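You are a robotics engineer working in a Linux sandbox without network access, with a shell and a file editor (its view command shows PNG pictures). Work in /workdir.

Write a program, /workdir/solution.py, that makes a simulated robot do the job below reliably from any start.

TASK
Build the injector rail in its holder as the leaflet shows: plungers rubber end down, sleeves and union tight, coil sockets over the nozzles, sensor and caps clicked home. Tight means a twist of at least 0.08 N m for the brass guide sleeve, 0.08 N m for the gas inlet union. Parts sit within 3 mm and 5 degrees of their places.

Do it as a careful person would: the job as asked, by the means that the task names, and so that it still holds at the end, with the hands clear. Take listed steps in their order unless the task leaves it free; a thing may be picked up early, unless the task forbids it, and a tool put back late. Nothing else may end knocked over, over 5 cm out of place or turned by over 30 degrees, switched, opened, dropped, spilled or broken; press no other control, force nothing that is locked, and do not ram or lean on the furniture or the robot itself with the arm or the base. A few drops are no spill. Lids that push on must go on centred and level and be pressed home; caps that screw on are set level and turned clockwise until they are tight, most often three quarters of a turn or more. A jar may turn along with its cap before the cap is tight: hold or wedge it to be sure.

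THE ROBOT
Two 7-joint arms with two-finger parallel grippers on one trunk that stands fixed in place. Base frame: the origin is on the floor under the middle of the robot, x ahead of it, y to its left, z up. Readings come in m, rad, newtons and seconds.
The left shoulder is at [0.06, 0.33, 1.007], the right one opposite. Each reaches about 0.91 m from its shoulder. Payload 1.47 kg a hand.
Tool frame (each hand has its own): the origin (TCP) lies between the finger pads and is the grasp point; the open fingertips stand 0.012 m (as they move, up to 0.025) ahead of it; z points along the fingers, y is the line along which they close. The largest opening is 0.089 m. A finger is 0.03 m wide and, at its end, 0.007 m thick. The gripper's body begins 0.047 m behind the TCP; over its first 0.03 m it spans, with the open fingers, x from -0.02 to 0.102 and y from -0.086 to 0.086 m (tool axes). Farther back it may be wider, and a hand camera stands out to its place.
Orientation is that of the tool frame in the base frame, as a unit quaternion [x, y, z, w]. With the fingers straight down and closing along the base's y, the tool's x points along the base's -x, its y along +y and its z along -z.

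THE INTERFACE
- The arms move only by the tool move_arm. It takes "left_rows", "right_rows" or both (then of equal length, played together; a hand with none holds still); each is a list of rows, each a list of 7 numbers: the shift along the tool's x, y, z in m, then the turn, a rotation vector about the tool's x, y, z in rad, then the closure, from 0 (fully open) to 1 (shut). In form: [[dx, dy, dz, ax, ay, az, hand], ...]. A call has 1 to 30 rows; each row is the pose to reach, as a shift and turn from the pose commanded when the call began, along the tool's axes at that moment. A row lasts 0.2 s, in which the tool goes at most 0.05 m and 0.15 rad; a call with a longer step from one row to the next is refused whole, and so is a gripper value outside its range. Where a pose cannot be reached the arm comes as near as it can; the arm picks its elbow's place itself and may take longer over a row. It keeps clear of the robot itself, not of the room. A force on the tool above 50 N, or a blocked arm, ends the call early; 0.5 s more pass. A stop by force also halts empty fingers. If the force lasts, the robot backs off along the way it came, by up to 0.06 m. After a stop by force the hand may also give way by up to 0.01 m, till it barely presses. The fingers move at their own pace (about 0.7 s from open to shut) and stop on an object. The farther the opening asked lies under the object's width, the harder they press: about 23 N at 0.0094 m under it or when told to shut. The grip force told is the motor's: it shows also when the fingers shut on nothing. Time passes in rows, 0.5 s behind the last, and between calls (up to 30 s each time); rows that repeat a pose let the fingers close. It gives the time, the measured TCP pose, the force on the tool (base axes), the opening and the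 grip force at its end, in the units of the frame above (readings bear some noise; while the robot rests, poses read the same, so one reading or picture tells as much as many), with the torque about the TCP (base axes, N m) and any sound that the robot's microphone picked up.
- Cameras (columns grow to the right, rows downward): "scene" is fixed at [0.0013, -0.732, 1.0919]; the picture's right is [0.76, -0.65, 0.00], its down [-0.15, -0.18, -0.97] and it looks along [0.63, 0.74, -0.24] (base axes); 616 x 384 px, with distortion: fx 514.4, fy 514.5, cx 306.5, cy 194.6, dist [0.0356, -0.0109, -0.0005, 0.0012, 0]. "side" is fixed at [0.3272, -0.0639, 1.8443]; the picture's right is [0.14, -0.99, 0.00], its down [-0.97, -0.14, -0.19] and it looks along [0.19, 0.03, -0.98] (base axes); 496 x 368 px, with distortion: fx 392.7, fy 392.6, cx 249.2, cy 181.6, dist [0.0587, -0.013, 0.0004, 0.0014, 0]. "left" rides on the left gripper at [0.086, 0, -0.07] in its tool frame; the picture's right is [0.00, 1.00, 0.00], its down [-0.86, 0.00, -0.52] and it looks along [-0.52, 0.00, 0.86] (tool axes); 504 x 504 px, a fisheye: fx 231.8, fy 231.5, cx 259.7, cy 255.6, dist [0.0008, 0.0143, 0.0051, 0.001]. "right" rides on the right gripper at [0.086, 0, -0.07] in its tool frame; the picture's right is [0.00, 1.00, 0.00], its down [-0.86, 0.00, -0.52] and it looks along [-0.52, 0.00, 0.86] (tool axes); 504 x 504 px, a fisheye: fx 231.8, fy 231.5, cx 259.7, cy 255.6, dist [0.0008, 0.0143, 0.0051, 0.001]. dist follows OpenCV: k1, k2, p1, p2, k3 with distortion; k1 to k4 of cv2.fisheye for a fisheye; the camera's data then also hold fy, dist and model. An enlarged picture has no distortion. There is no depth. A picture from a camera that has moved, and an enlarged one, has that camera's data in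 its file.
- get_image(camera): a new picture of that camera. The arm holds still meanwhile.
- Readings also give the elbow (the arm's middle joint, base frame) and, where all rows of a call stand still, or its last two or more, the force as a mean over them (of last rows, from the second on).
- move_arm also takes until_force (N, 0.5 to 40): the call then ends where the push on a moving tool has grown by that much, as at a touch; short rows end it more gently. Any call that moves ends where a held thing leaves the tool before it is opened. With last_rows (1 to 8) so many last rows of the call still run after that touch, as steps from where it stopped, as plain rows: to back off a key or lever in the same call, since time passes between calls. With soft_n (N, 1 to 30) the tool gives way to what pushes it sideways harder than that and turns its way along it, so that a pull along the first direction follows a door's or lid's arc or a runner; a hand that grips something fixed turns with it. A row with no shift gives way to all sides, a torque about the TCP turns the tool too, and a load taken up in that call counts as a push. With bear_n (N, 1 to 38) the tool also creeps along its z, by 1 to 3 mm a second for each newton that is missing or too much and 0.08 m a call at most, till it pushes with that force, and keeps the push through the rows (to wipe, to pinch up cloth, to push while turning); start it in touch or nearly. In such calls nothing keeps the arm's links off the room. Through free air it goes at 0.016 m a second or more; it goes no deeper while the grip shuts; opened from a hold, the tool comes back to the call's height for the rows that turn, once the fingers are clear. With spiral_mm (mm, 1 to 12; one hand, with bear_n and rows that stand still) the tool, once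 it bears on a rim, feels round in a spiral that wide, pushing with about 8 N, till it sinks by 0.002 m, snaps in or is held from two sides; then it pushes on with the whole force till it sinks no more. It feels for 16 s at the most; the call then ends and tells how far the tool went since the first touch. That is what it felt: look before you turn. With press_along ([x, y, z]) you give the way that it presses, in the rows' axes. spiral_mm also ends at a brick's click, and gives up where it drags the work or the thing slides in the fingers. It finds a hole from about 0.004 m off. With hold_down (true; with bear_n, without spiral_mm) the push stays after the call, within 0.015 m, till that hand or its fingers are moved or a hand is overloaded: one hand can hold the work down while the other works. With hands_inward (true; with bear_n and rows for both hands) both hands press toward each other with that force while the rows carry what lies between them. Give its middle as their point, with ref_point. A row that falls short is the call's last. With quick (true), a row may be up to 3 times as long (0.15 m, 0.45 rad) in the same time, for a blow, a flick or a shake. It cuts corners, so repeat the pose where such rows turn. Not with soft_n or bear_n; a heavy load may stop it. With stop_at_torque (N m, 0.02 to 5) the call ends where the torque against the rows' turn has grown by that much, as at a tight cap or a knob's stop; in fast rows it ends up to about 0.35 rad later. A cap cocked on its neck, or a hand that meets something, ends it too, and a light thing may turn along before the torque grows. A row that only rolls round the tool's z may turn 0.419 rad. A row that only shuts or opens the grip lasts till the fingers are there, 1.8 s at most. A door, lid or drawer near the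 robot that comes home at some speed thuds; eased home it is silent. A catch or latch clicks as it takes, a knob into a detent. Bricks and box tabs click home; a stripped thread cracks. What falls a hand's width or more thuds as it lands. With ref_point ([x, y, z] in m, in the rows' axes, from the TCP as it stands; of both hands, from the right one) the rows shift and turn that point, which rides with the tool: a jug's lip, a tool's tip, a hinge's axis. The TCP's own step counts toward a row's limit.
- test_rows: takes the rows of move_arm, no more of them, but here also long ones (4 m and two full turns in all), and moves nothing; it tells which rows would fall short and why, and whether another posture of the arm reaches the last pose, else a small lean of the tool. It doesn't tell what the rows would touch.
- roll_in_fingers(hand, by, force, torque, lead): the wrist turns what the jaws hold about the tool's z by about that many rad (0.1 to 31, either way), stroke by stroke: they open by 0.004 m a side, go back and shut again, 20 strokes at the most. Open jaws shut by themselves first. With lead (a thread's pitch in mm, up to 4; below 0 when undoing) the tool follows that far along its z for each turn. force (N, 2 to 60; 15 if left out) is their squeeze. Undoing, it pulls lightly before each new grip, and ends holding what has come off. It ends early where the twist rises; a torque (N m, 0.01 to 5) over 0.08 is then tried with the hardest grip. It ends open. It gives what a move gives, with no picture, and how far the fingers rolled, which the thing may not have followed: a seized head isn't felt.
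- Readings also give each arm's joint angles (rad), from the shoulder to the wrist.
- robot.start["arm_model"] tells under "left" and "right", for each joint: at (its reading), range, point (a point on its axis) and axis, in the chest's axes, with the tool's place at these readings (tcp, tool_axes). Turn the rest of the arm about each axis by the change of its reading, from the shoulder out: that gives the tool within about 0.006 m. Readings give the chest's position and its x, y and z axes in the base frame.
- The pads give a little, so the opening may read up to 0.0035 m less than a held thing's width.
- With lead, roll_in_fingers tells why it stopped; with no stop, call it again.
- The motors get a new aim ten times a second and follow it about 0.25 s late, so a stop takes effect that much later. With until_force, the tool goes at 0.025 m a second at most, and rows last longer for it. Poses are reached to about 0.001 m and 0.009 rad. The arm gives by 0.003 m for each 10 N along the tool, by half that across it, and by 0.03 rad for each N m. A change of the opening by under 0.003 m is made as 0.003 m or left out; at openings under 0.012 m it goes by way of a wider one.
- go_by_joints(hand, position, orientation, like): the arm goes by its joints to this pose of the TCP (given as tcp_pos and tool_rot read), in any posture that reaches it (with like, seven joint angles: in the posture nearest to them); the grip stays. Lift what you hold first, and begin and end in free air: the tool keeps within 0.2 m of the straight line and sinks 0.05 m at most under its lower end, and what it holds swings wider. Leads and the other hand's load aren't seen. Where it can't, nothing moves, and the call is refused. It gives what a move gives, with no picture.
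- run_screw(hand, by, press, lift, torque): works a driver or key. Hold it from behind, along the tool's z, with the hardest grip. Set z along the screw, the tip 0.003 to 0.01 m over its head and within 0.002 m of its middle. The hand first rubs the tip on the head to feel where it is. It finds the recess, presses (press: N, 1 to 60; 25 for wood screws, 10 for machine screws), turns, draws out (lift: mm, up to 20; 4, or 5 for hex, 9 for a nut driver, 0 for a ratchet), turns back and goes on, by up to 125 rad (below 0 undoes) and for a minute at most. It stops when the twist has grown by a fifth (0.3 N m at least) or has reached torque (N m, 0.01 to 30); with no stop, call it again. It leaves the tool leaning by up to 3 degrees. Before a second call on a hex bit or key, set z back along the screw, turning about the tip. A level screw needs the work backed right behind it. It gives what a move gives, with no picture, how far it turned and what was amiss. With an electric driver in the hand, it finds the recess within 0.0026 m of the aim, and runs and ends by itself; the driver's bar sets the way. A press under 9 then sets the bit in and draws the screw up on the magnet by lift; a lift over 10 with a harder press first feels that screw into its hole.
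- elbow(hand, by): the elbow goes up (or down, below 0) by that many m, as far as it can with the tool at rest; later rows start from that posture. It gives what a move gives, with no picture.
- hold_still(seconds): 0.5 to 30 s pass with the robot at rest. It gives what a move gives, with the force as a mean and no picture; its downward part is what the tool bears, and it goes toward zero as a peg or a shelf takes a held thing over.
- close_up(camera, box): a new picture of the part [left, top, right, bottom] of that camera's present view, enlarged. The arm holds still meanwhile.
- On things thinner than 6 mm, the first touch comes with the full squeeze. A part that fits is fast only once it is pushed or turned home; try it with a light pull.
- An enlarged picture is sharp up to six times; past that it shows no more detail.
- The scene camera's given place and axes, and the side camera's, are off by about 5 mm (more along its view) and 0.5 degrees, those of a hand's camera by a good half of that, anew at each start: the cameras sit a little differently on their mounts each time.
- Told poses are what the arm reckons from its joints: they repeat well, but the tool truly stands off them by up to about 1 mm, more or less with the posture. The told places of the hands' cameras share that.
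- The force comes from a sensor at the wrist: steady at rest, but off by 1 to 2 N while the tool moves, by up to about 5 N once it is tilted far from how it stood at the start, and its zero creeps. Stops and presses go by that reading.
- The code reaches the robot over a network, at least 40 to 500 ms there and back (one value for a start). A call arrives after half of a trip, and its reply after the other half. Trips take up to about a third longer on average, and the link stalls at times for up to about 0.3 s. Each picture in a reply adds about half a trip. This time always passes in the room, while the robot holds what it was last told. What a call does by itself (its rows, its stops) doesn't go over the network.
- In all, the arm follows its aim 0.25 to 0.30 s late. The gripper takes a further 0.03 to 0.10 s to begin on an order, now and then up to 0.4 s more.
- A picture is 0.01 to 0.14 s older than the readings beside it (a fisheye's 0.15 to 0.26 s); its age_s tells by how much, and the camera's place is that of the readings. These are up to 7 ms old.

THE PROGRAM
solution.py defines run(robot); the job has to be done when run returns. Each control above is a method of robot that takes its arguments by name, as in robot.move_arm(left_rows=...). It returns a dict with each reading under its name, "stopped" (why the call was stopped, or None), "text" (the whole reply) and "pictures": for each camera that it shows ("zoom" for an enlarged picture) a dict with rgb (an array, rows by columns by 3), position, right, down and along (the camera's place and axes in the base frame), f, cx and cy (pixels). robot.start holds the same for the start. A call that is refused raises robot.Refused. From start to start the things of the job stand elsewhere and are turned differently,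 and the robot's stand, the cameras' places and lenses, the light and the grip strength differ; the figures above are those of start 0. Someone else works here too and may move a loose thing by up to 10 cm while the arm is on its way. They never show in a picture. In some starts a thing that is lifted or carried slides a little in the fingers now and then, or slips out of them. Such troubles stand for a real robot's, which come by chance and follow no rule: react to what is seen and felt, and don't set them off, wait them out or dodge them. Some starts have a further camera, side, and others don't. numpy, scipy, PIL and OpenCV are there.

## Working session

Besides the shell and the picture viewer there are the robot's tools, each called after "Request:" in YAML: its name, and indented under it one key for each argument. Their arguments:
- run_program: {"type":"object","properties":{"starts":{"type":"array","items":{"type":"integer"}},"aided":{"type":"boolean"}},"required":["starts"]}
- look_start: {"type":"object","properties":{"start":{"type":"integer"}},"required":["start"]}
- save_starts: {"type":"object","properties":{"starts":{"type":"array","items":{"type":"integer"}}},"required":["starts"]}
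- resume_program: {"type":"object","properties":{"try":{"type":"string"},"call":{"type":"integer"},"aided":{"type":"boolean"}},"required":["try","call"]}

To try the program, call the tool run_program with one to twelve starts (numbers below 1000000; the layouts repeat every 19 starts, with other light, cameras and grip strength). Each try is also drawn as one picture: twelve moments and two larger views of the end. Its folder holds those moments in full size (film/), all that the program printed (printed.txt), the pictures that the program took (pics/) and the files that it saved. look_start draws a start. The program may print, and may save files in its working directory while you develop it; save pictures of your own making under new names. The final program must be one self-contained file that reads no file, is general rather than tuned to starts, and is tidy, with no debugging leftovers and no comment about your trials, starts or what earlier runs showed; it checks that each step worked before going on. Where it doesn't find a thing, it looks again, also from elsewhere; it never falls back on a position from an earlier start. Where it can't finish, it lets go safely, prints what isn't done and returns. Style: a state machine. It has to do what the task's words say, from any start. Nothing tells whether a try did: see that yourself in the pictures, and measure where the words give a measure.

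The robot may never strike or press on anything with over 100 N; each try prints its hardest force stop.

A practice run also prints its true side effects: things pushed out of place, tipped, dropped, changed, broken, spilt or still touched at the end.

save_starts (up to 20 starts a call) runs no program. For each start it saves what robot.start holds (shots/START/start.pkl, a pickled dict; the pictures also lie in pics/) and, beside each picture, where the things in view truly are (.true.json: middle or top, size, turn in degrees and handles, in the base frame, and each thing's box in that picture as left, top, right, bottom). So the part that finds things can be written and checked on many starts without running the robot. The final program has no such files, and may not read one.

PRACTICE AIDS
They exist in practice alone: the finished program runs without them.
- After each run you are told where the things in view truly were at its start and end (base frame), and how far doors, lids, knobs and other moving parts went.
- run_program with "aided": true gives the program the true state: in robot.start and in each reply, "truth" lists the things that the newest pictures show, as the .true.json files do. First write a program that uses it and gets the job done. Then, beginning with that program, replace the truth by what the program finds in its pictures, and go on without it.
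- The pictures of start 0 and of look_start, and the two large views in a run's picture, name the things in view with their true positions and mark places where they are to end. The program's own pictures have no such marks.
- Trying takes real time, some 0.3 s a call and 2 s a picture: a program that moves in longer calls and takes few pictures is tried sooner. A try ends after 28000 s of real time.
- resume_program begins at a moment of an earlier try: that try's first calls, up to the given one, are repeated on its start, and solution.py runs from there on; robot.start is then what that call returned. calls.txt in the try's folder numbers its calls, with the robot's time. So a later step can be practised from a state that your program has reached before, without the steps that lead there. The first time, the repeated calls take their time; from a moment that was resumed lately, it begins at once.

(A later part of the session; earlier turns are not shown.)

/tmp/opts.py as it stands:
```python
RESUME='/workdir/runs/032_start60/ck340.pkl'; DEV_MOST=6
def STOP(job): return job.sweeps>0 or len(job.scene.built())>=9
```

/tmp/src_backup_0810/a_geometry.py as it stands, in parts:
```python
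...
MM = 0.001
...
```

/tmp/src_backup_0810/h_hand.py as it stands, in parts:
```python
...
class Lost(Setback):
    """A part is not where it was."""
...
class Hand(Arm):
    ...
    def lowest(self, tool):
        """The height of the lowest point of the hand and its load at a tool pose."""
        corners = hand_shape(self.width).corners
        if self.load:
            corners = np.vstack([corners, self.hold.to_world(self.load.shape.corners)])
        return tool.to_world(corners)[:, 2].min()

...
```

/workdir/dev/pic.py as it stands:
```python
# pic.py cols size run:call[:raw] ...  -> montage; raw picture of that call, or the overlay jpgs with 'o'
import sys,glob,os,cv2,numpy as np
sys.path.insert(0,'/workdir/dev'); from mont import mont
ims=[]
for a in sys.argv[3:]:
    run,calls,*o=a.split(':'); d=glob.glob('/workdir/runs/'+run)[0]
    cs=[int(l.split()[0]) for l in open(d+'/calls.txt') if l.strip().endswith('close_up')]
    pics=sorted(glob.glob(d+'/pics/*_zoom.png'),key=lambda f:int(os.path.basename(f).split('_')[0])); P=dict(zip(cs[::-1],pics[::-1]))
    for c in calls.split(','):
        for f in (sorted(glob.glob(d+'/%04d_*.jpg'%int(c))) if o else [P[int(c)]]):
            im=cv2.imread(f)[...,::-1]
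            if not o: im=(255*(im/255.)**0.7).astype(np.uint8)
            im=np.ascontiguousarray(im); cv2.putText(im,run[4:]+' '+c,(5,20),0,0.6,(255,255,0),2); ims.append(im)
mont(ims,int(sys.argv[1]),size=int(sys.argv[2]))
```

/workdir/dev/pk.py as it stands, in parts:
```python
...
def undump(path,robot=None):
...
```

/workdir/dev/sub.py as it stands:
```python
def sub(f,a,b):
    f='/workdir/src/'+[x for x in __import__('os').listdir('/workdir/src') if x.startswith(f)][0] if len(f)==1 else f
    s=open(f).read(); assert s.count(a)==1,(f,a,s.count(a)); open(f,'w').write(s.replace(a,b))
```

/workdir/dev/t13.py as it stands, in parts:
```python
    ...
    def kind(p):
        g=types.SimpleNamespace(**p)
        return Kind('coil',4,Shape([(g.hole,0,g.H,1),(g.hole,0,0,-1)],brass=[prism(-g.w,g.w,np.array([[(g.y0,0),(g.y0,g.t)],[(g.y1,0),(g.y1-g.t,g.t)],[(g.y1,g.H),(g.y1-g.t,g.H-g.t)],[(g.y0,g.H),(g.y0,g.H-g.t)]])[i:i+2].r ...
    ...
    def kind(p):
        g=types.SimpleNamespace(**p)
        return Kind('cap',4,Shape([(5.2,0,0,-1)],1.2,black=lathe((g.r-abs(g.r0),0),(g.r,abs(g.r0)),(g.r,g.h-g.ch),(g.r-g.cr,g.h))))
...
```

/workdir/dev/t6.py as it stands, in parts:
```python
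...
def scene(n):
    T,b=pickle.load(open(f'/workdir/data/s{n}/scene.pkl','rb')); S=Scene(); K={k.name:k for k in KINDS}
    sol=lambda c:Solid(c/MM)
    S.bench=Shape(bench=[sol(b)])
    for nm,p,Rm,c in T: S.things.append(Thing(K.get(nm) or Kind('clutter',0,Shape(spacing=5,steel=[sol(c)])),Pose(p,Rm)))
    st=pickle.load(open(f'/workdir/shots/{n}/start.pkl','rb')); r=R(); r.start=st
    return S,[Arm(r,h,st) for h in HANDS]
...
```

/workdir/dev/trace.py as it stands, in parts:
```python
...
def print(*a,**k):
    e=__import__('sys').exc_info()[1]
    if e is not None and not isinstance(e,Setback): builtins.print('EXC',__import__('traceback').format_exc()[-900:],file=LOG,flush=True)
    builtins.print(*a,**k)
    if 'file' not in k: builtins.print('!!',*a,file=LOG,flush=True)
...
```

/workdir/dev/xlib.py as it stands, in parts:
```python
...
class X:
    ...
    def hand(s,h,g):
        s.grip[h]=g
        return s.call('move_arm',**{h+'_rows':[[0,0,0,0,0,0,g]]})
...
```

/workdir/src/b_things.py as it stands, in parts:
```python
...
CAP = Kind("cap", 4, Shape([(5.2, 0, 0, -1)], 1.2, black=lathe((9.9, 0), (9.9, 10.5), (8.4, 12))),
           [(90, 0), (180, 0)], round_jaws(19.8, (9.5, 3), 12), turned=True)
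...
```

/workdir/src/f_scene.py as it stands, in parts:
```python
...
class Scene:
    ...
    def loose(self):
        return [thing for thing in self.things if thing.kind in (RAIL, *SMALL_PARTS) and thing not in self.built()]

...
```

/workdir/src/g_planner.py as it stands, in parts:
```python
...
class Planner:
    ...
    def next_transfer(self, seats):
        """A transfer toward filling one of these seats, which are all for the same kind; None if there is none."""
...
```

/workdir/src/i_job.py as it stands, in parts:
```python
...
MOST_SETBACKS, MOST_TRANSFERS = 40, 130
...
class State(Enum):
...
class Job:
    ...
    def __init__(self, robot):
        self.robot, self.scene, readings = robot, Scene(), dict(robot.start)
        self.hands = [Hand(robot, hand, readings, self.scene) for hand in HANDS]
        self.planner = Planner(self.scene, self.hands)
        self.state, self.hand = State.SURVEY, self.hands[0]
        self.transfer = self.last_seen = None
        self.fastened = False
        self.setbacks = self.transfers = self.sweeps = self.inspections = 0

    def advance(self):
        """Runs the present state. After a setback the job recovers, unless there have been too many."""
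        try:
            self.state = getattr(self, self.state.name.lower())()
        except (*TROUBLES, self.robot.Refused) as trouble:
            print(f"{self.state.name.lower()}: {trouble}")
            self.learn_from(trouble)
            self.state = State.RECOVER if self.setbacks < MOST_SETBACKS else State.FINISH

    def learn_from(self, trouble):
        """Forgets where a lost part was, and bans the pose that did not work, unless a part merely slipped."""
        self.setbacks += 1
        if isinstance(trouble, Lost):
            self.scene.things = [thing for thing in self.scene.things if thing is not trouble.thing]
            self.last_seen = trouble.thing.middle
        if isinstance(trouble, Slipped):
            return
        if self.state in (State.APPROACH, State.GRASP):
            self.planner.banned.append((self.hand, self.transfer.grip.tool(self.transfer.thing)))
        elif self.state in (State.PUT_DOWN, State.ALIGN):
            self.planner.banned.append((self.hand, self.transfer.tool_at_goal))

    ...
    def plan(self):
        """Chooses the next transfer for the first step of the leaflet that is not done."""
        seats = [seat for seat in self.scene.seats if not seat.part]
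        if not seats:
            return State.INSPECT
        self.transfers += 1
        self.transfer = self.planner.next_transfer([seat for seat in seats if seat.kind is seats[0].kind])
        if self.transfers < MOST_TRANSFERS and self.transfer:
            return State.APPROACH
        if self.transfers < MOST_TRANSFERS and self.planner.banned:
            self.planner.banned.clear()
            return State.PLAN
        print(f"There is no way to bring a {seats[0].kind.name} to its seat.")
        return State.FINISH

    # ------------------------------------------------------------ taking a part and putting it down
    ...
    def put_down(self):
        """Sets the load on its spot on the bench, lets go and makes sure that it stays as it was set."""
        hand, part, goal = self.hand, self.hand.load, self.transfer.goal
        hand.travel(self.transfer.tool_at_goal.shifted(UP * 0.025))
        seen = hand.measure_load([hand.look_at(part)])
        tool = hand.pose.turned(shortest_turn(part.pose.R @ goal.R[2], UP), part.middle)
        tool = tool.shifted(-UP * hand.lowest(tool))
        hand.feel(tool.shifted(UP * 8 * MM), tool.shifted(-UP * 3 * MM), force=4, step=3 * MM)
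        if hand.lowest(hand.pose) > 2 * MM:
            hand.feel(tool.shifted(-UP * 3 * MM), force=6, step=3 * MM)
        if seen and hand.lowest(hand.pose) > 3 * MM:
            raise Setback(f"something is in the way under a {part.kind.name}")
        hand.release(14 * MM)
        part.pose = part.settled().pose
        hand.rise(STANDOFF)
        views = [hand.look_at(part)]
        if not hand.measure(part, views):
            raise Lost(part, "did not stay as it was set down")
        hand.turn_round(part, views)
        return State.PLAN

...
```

View /workdir/pics/t.png

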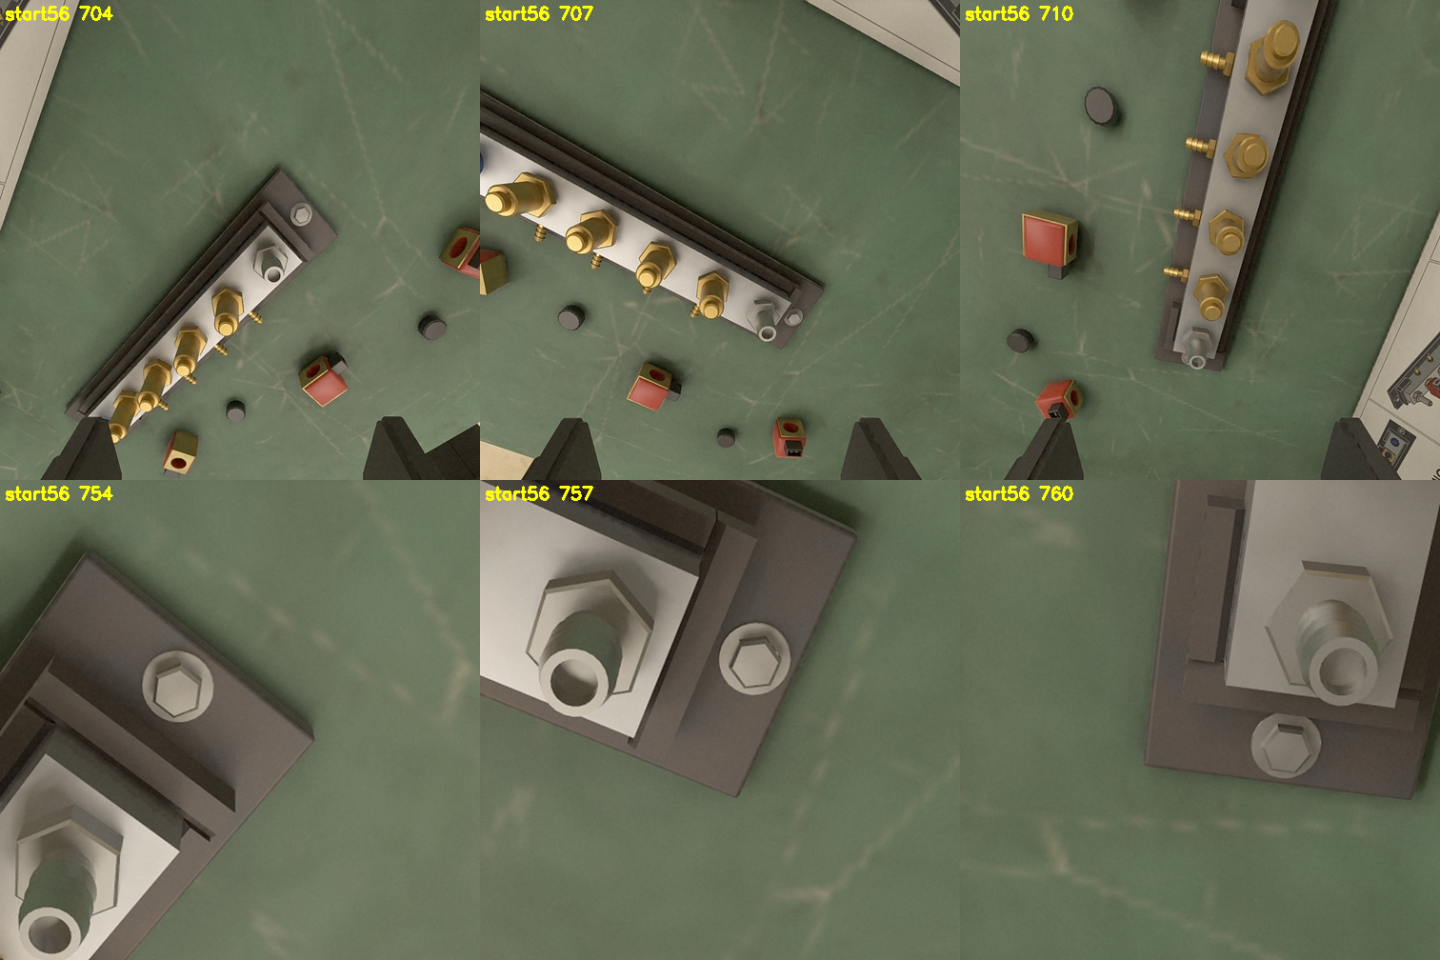

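```bash
cd /workdir && ls runs/031_start56/film | tail -6; python - <<'E'
exec(open('/workdir/dev/lib.py').read())
job=undump('/workdir/runs/031_start56/ck701.pkl')
print([(t.kind.name,t.middle) for t in job.scene.things if t.kind is CAP])
E
python dev/pic.py 6 300 031_start56:$(grep close_up runs/031_start56/calls.txt | awk '$1>710{print $1}' | awk 'NR%3==2' | paste -sd,) && echo ok
```

```text
06_783s.png
07_1039s.png
08_1295s.png
09_1637s.png
10_1960s.png
11_2315s.png
[('cap', array([ 0.48, -0.11,  0.01])), ('cap', array([0.62, 0.36, 0.01])), ('cap', array([ 0.55, -0.04,  0.01])), ('cap', array([0.54, 0.08, 0.01]))]
ok
```

View /workdir/pics/t.png

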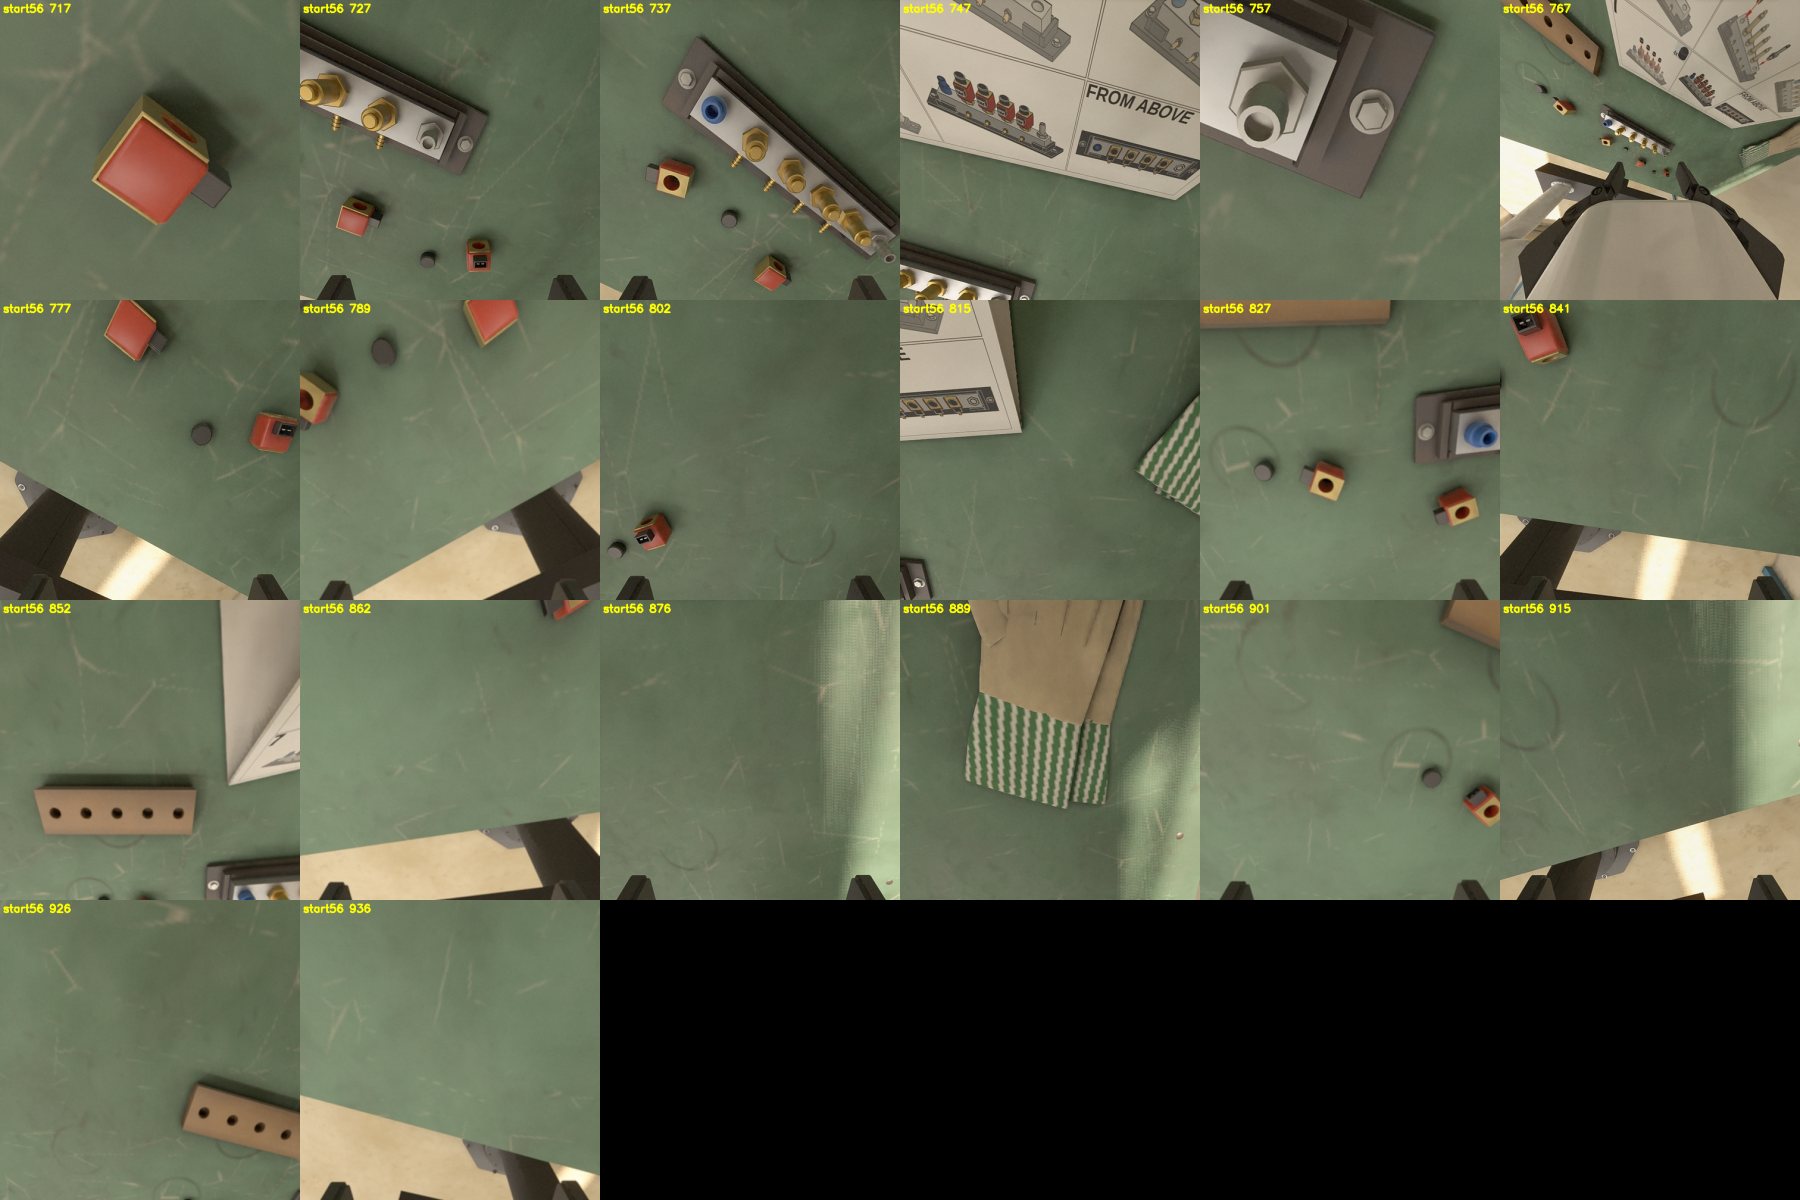

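```bash
cd /workdir && cat > /tmp/e.py <<'E'
exec(open('dev/sub.py').read())
sub('i','''        self.setbacks = self.transfers = self.sweeps = self.inspections = 0
''','''        self.setbacks = self.retries = self.transfers = self.sweeps = self.second_looks = self.inspections = 0
''')
sub('i','''        """Runs the present state. After a setback the job recovers, unless there have been too many."""''',
'''        """Runs the present state. After a setback the job recovers; after too many, only to put its load down."""''')
sub('i','''            self.state = State.RECOVER if self.setbacks < MOST_SETBACKS else State.FINISH
''','''            goes_on = self.setbacks < MOST_SETBACKS + (3 if self.hand.load else 0)
            self.state = State.RECOVER if goes_on else State.FINISH
''')
sub('i','''        self.setbacks += 1
''','''        self.setbacks += 1
        self.retries += 1
''')
sub('i','''        self.transfers += 1
        self.transfer = self.planner.next_transfer([seat for seat in seats if seat.kind is seats[0].kind])
        if self.transfers < MOST_TRANSFERS and self.transfer:
            return State.APPROACH
        if self.transfers < MOST_TRANSFERS and self.planner.banned:
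            self.planner.banned.clear()
            return State.PLAN
        print(f"There is no way to bring a {seats[0].kind.name} to its seat.")
        return State.FINISH
''','''        kind, self.retries = seats[0].kind, 0
        self.transfers += 1
        if self.transfers < MOST_TRANSFERS:
            self.transfer = self.planner.next_transfer([seat for seat in seats if seat.kind is kind])
            if self.transfer:
                return State.APPROACH
            if self.planner.banned:
                self.planner.banned.clear()
                return State.PLAN
            parts = [part for part in self.scene.loose() if part.kind is kind]
            if parts and self.second_looks < 2:
                self.second_looks += 1
                raise Lost(parts[0], "seems out of reach and gets a second look")
        print(f"There is no way to bring a {kind.name} to its seat.")
        return State.FINISH
''')
sub('i','''        if seen and hand.lowest(hand.pose) > 3 * MM:''','''        if seen and hand.lowest(hand.pose) > 3 * MM * (1 + self.retries):''')
E
python /tmp/e.py; cat src/[a-z]_*.py > /tmp/final.py; awk 'length>120{print FILENAME":"FNR": "$0}' src/*.py; python -m pyflakes /tmp/final.py 2>&1 | head; python - <<'E'
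import re,collections,ast
s=open('/tmp/final.py').read(); T=ast.parse(s)
names=collections.Counter(re.findall(r'[A-Za-z_]\w*',s))
for n in ast.walk(T):
    if isinstance(n,(ast.FunctionDef,ast.ClassDef)) and names[n.name]<2: print('unused',n.name)
    if isinstance(n,ast.Name) and isinstance(n.ctx,ast.Store) and names[n.id]<2: print('unused',n.id)
    if isinstance(n,ast.Attribute) and isinstance(n.ctx,ast.Store) and names[n.attr]<2: print('unused attr',n.attr)
for f in ast.walk(T):
    if isinstance(f,ast.FunctionDef):
        st={n.id for n in ast.walk(f) if isinstance(n,ast.Name) and isinstance(n.ctx,ast.Store)}|{a.arg for a in f.args.args}; ld={n.id for n in ast.walk(f) if isinstance(n,ast.Name) and isinstance(n.ctx,ast.Load)}
        if st-ld-{'_','self'}: print(f.name,st-ld-{'_','self'})
E
```

```text
src/b_things.py:218:     rib = [(half + 6, root), (half + 13.5, root), (half + 13.5, tip - 12), (half + 11, tip - 9.5), (half + 6, tip - 9.5)]
src/c_arm.py:112:                             (bend - 0.33) / 0.3, (2.5 - bend) / 0.4, (1.9 - askew) / 0.5, (from_other_arm - 0.28) / 0.08])
src/e_vision.py:166:     turns = np.vstack([np.zeros(3), np.eye(3), -np.eye(3)]) if free else np.outer((0, -1, 1) if len(starts) > 1 else [0], UP)
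src/f_scene.py:53:         paper = cv2.morphologyEx(cv2.morphologyEx(paper, cv2.MORPH_CLOSE, np.ones((5, 5))), cv2.MORPH_OPEN, np.ones((5, 5)))
src/f_scene.py:94:             showing = [view for view in views if view.holds(view.project(thing.pose.to_world(thing.shape.corners))).all()]
src/f_scene.py:128:                     spot = np.vstack([spot, coloured[np.linalg.norm(coloured - spot, axis=1) < kind.shape.radius]]).mean(0)
src/f_scene.py:210:         guesses = [Thing(kind, pose) for pose in standing] + [fit[0] for fit in sorted(fits, key=lambda fit: -fit[1])[:20]]
src/f_scene.py:240:             if thing not in besides and np.linalg.norm(thing.middle - np.clip(thing.middle, low, high)) < thing.shape.radius:
src/g_planner.py:203:         return sorted(((strain + 2 * np.linalg.norm(tool.p - hand.shoulder) + 0.1 * np.linalg.norm(turn_vector(tool.R.T @ start.R)),
src/g_planner.py:204:                         seat, tool) for (seat, tool), strain in zip(ways, strains) if strain < np.inf), key=lambda way: way[0])
src/g_planner.py:283:                 for transfer in islice(self.put_downs(thing, grip, tool, swing, spot_before(seat)), 3 if thing.kind.turned else 12):
src/i_job.py:357:             for self.transfer in self.planner.put_downs(load, self.transfer.grip, hand.pose, swing, load.middle, anyhow):
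python3.13: No module named pyflakes
unused __matmul__
unused plan
unused approach
unused put_down
unused align
unused insert
unused fasten
unused verify
unused recover
unused finish
```

```bash
cd /workdir && ls && wc -l src/*.py && awk 'length>120{print FILENAME":"FNR": "$0}' src/*.py && cat dev/b.sh dev/build.sh
```

```text
__pycache__
data
dev
pics
runs
shots
solution.py
src
start0
   218 src/a_geometry.py
   237 src/b_things.py
   169 src/c_arm.py
   217 src/d_camera.py
   183 src/e_vision.py
   268 src/f_scene.py
   287 src/g_planner.py
   241 src/h_hand.py
   373 src/i_job.py
     6 src/z_run.py
  2199 total
src/b_things.py:218:     rib = [(half + 6, root), (half + 13.5, root), (half + 13.5, tip - 12), (half + 11, tip - 9.5), (half + 6, tip - 9.5)]
src/c_arm.py:112:                             (bend - 0.33) / 0.3, (2.5 - bend) / 0.4, (1.9 - askew) / 0.5, (from_other_arm - 0.28) / 0.08])
src/e_vision.py:166:     turns = np.vstack([np.zeros(3), np.eye(3), -np.eye(3)]) if free else np.outer((0, -1, 1) if len(starts) > 1 else [0], UP)
src/f_scene.py:53:         paper = cv2.morphologyEx(cv2.morphologyEx(paper, cv2.MORPH_CLOSE, np.ones((5, 5))), cv2.MORPH_OPEN, np.ones((5, 5)))
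src/f_scene.py:94:             showing = [view for view in views if view.holds(view.project(thing.pose.to_world(thing.shape.corners))).all()]
src/f_scene.py:128:                     spot = np.vstack([spot, coloured[np.linalg.norm(coloured - spot, axis=1) < kind.shape.radius]]).mean(0)
src/f_scene.py:210:         guesses = [Thing(kind, pose) for pose in standing] + [fit[0] for fit in sorted(fits, key=lambda fit: -fit[1])[:20]]
src/f_scene.py:240:             if thing not in besides and np.linalg.norm(thing.middle - np.clip(thing.middle, low, high)) < thing.shape.radius:
src/g_planner.py:203:         return sorted(((strain + 2 * np.linalg.norm(tool.p - hand.shoulder) + 0.1 * np.linalg.norm(turn_vector(tool.R.T @ start.R)),
src/g_planner.py:204:                         seat, tool) for (seat, tool), strain in zip(ways, strains) if strain < np.inf), key=lambda way: way[0])
src/g_planner.py:283:                 for transfer in islice(self.put_downs(thing, grip, tool, swing, spot_before(seat)), 3 if thing.kind.turned else 12):
src/i_job.py:357:             for self.transfer in self.planner.put_downs(load, self.transfer.grip, hand.pose, swing, load.middle, anyhow):
#!/bin/bash
# b.sh [resume pickle] [stop expr] [most setbacks]
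cd /workdir; echo "RESUME='$1'; DEV_MOST=${3:-8}
def STOP(job): return ${2:-False}" > /tmp/opts.py; dev/build.sh /tmp/opts.py dev/trace.py $4
#!/bin/bash
# usage: build.sh [dev script]
cd /workdir
cat src/[a-y]_*.py > solution.py
if [ -n "$1" ]; then cat dev/pk.py dev/harness.py "$@" >> solution.py; fi
python -m py_compile solution.py && echo built $(wc -l < solution.py)
```

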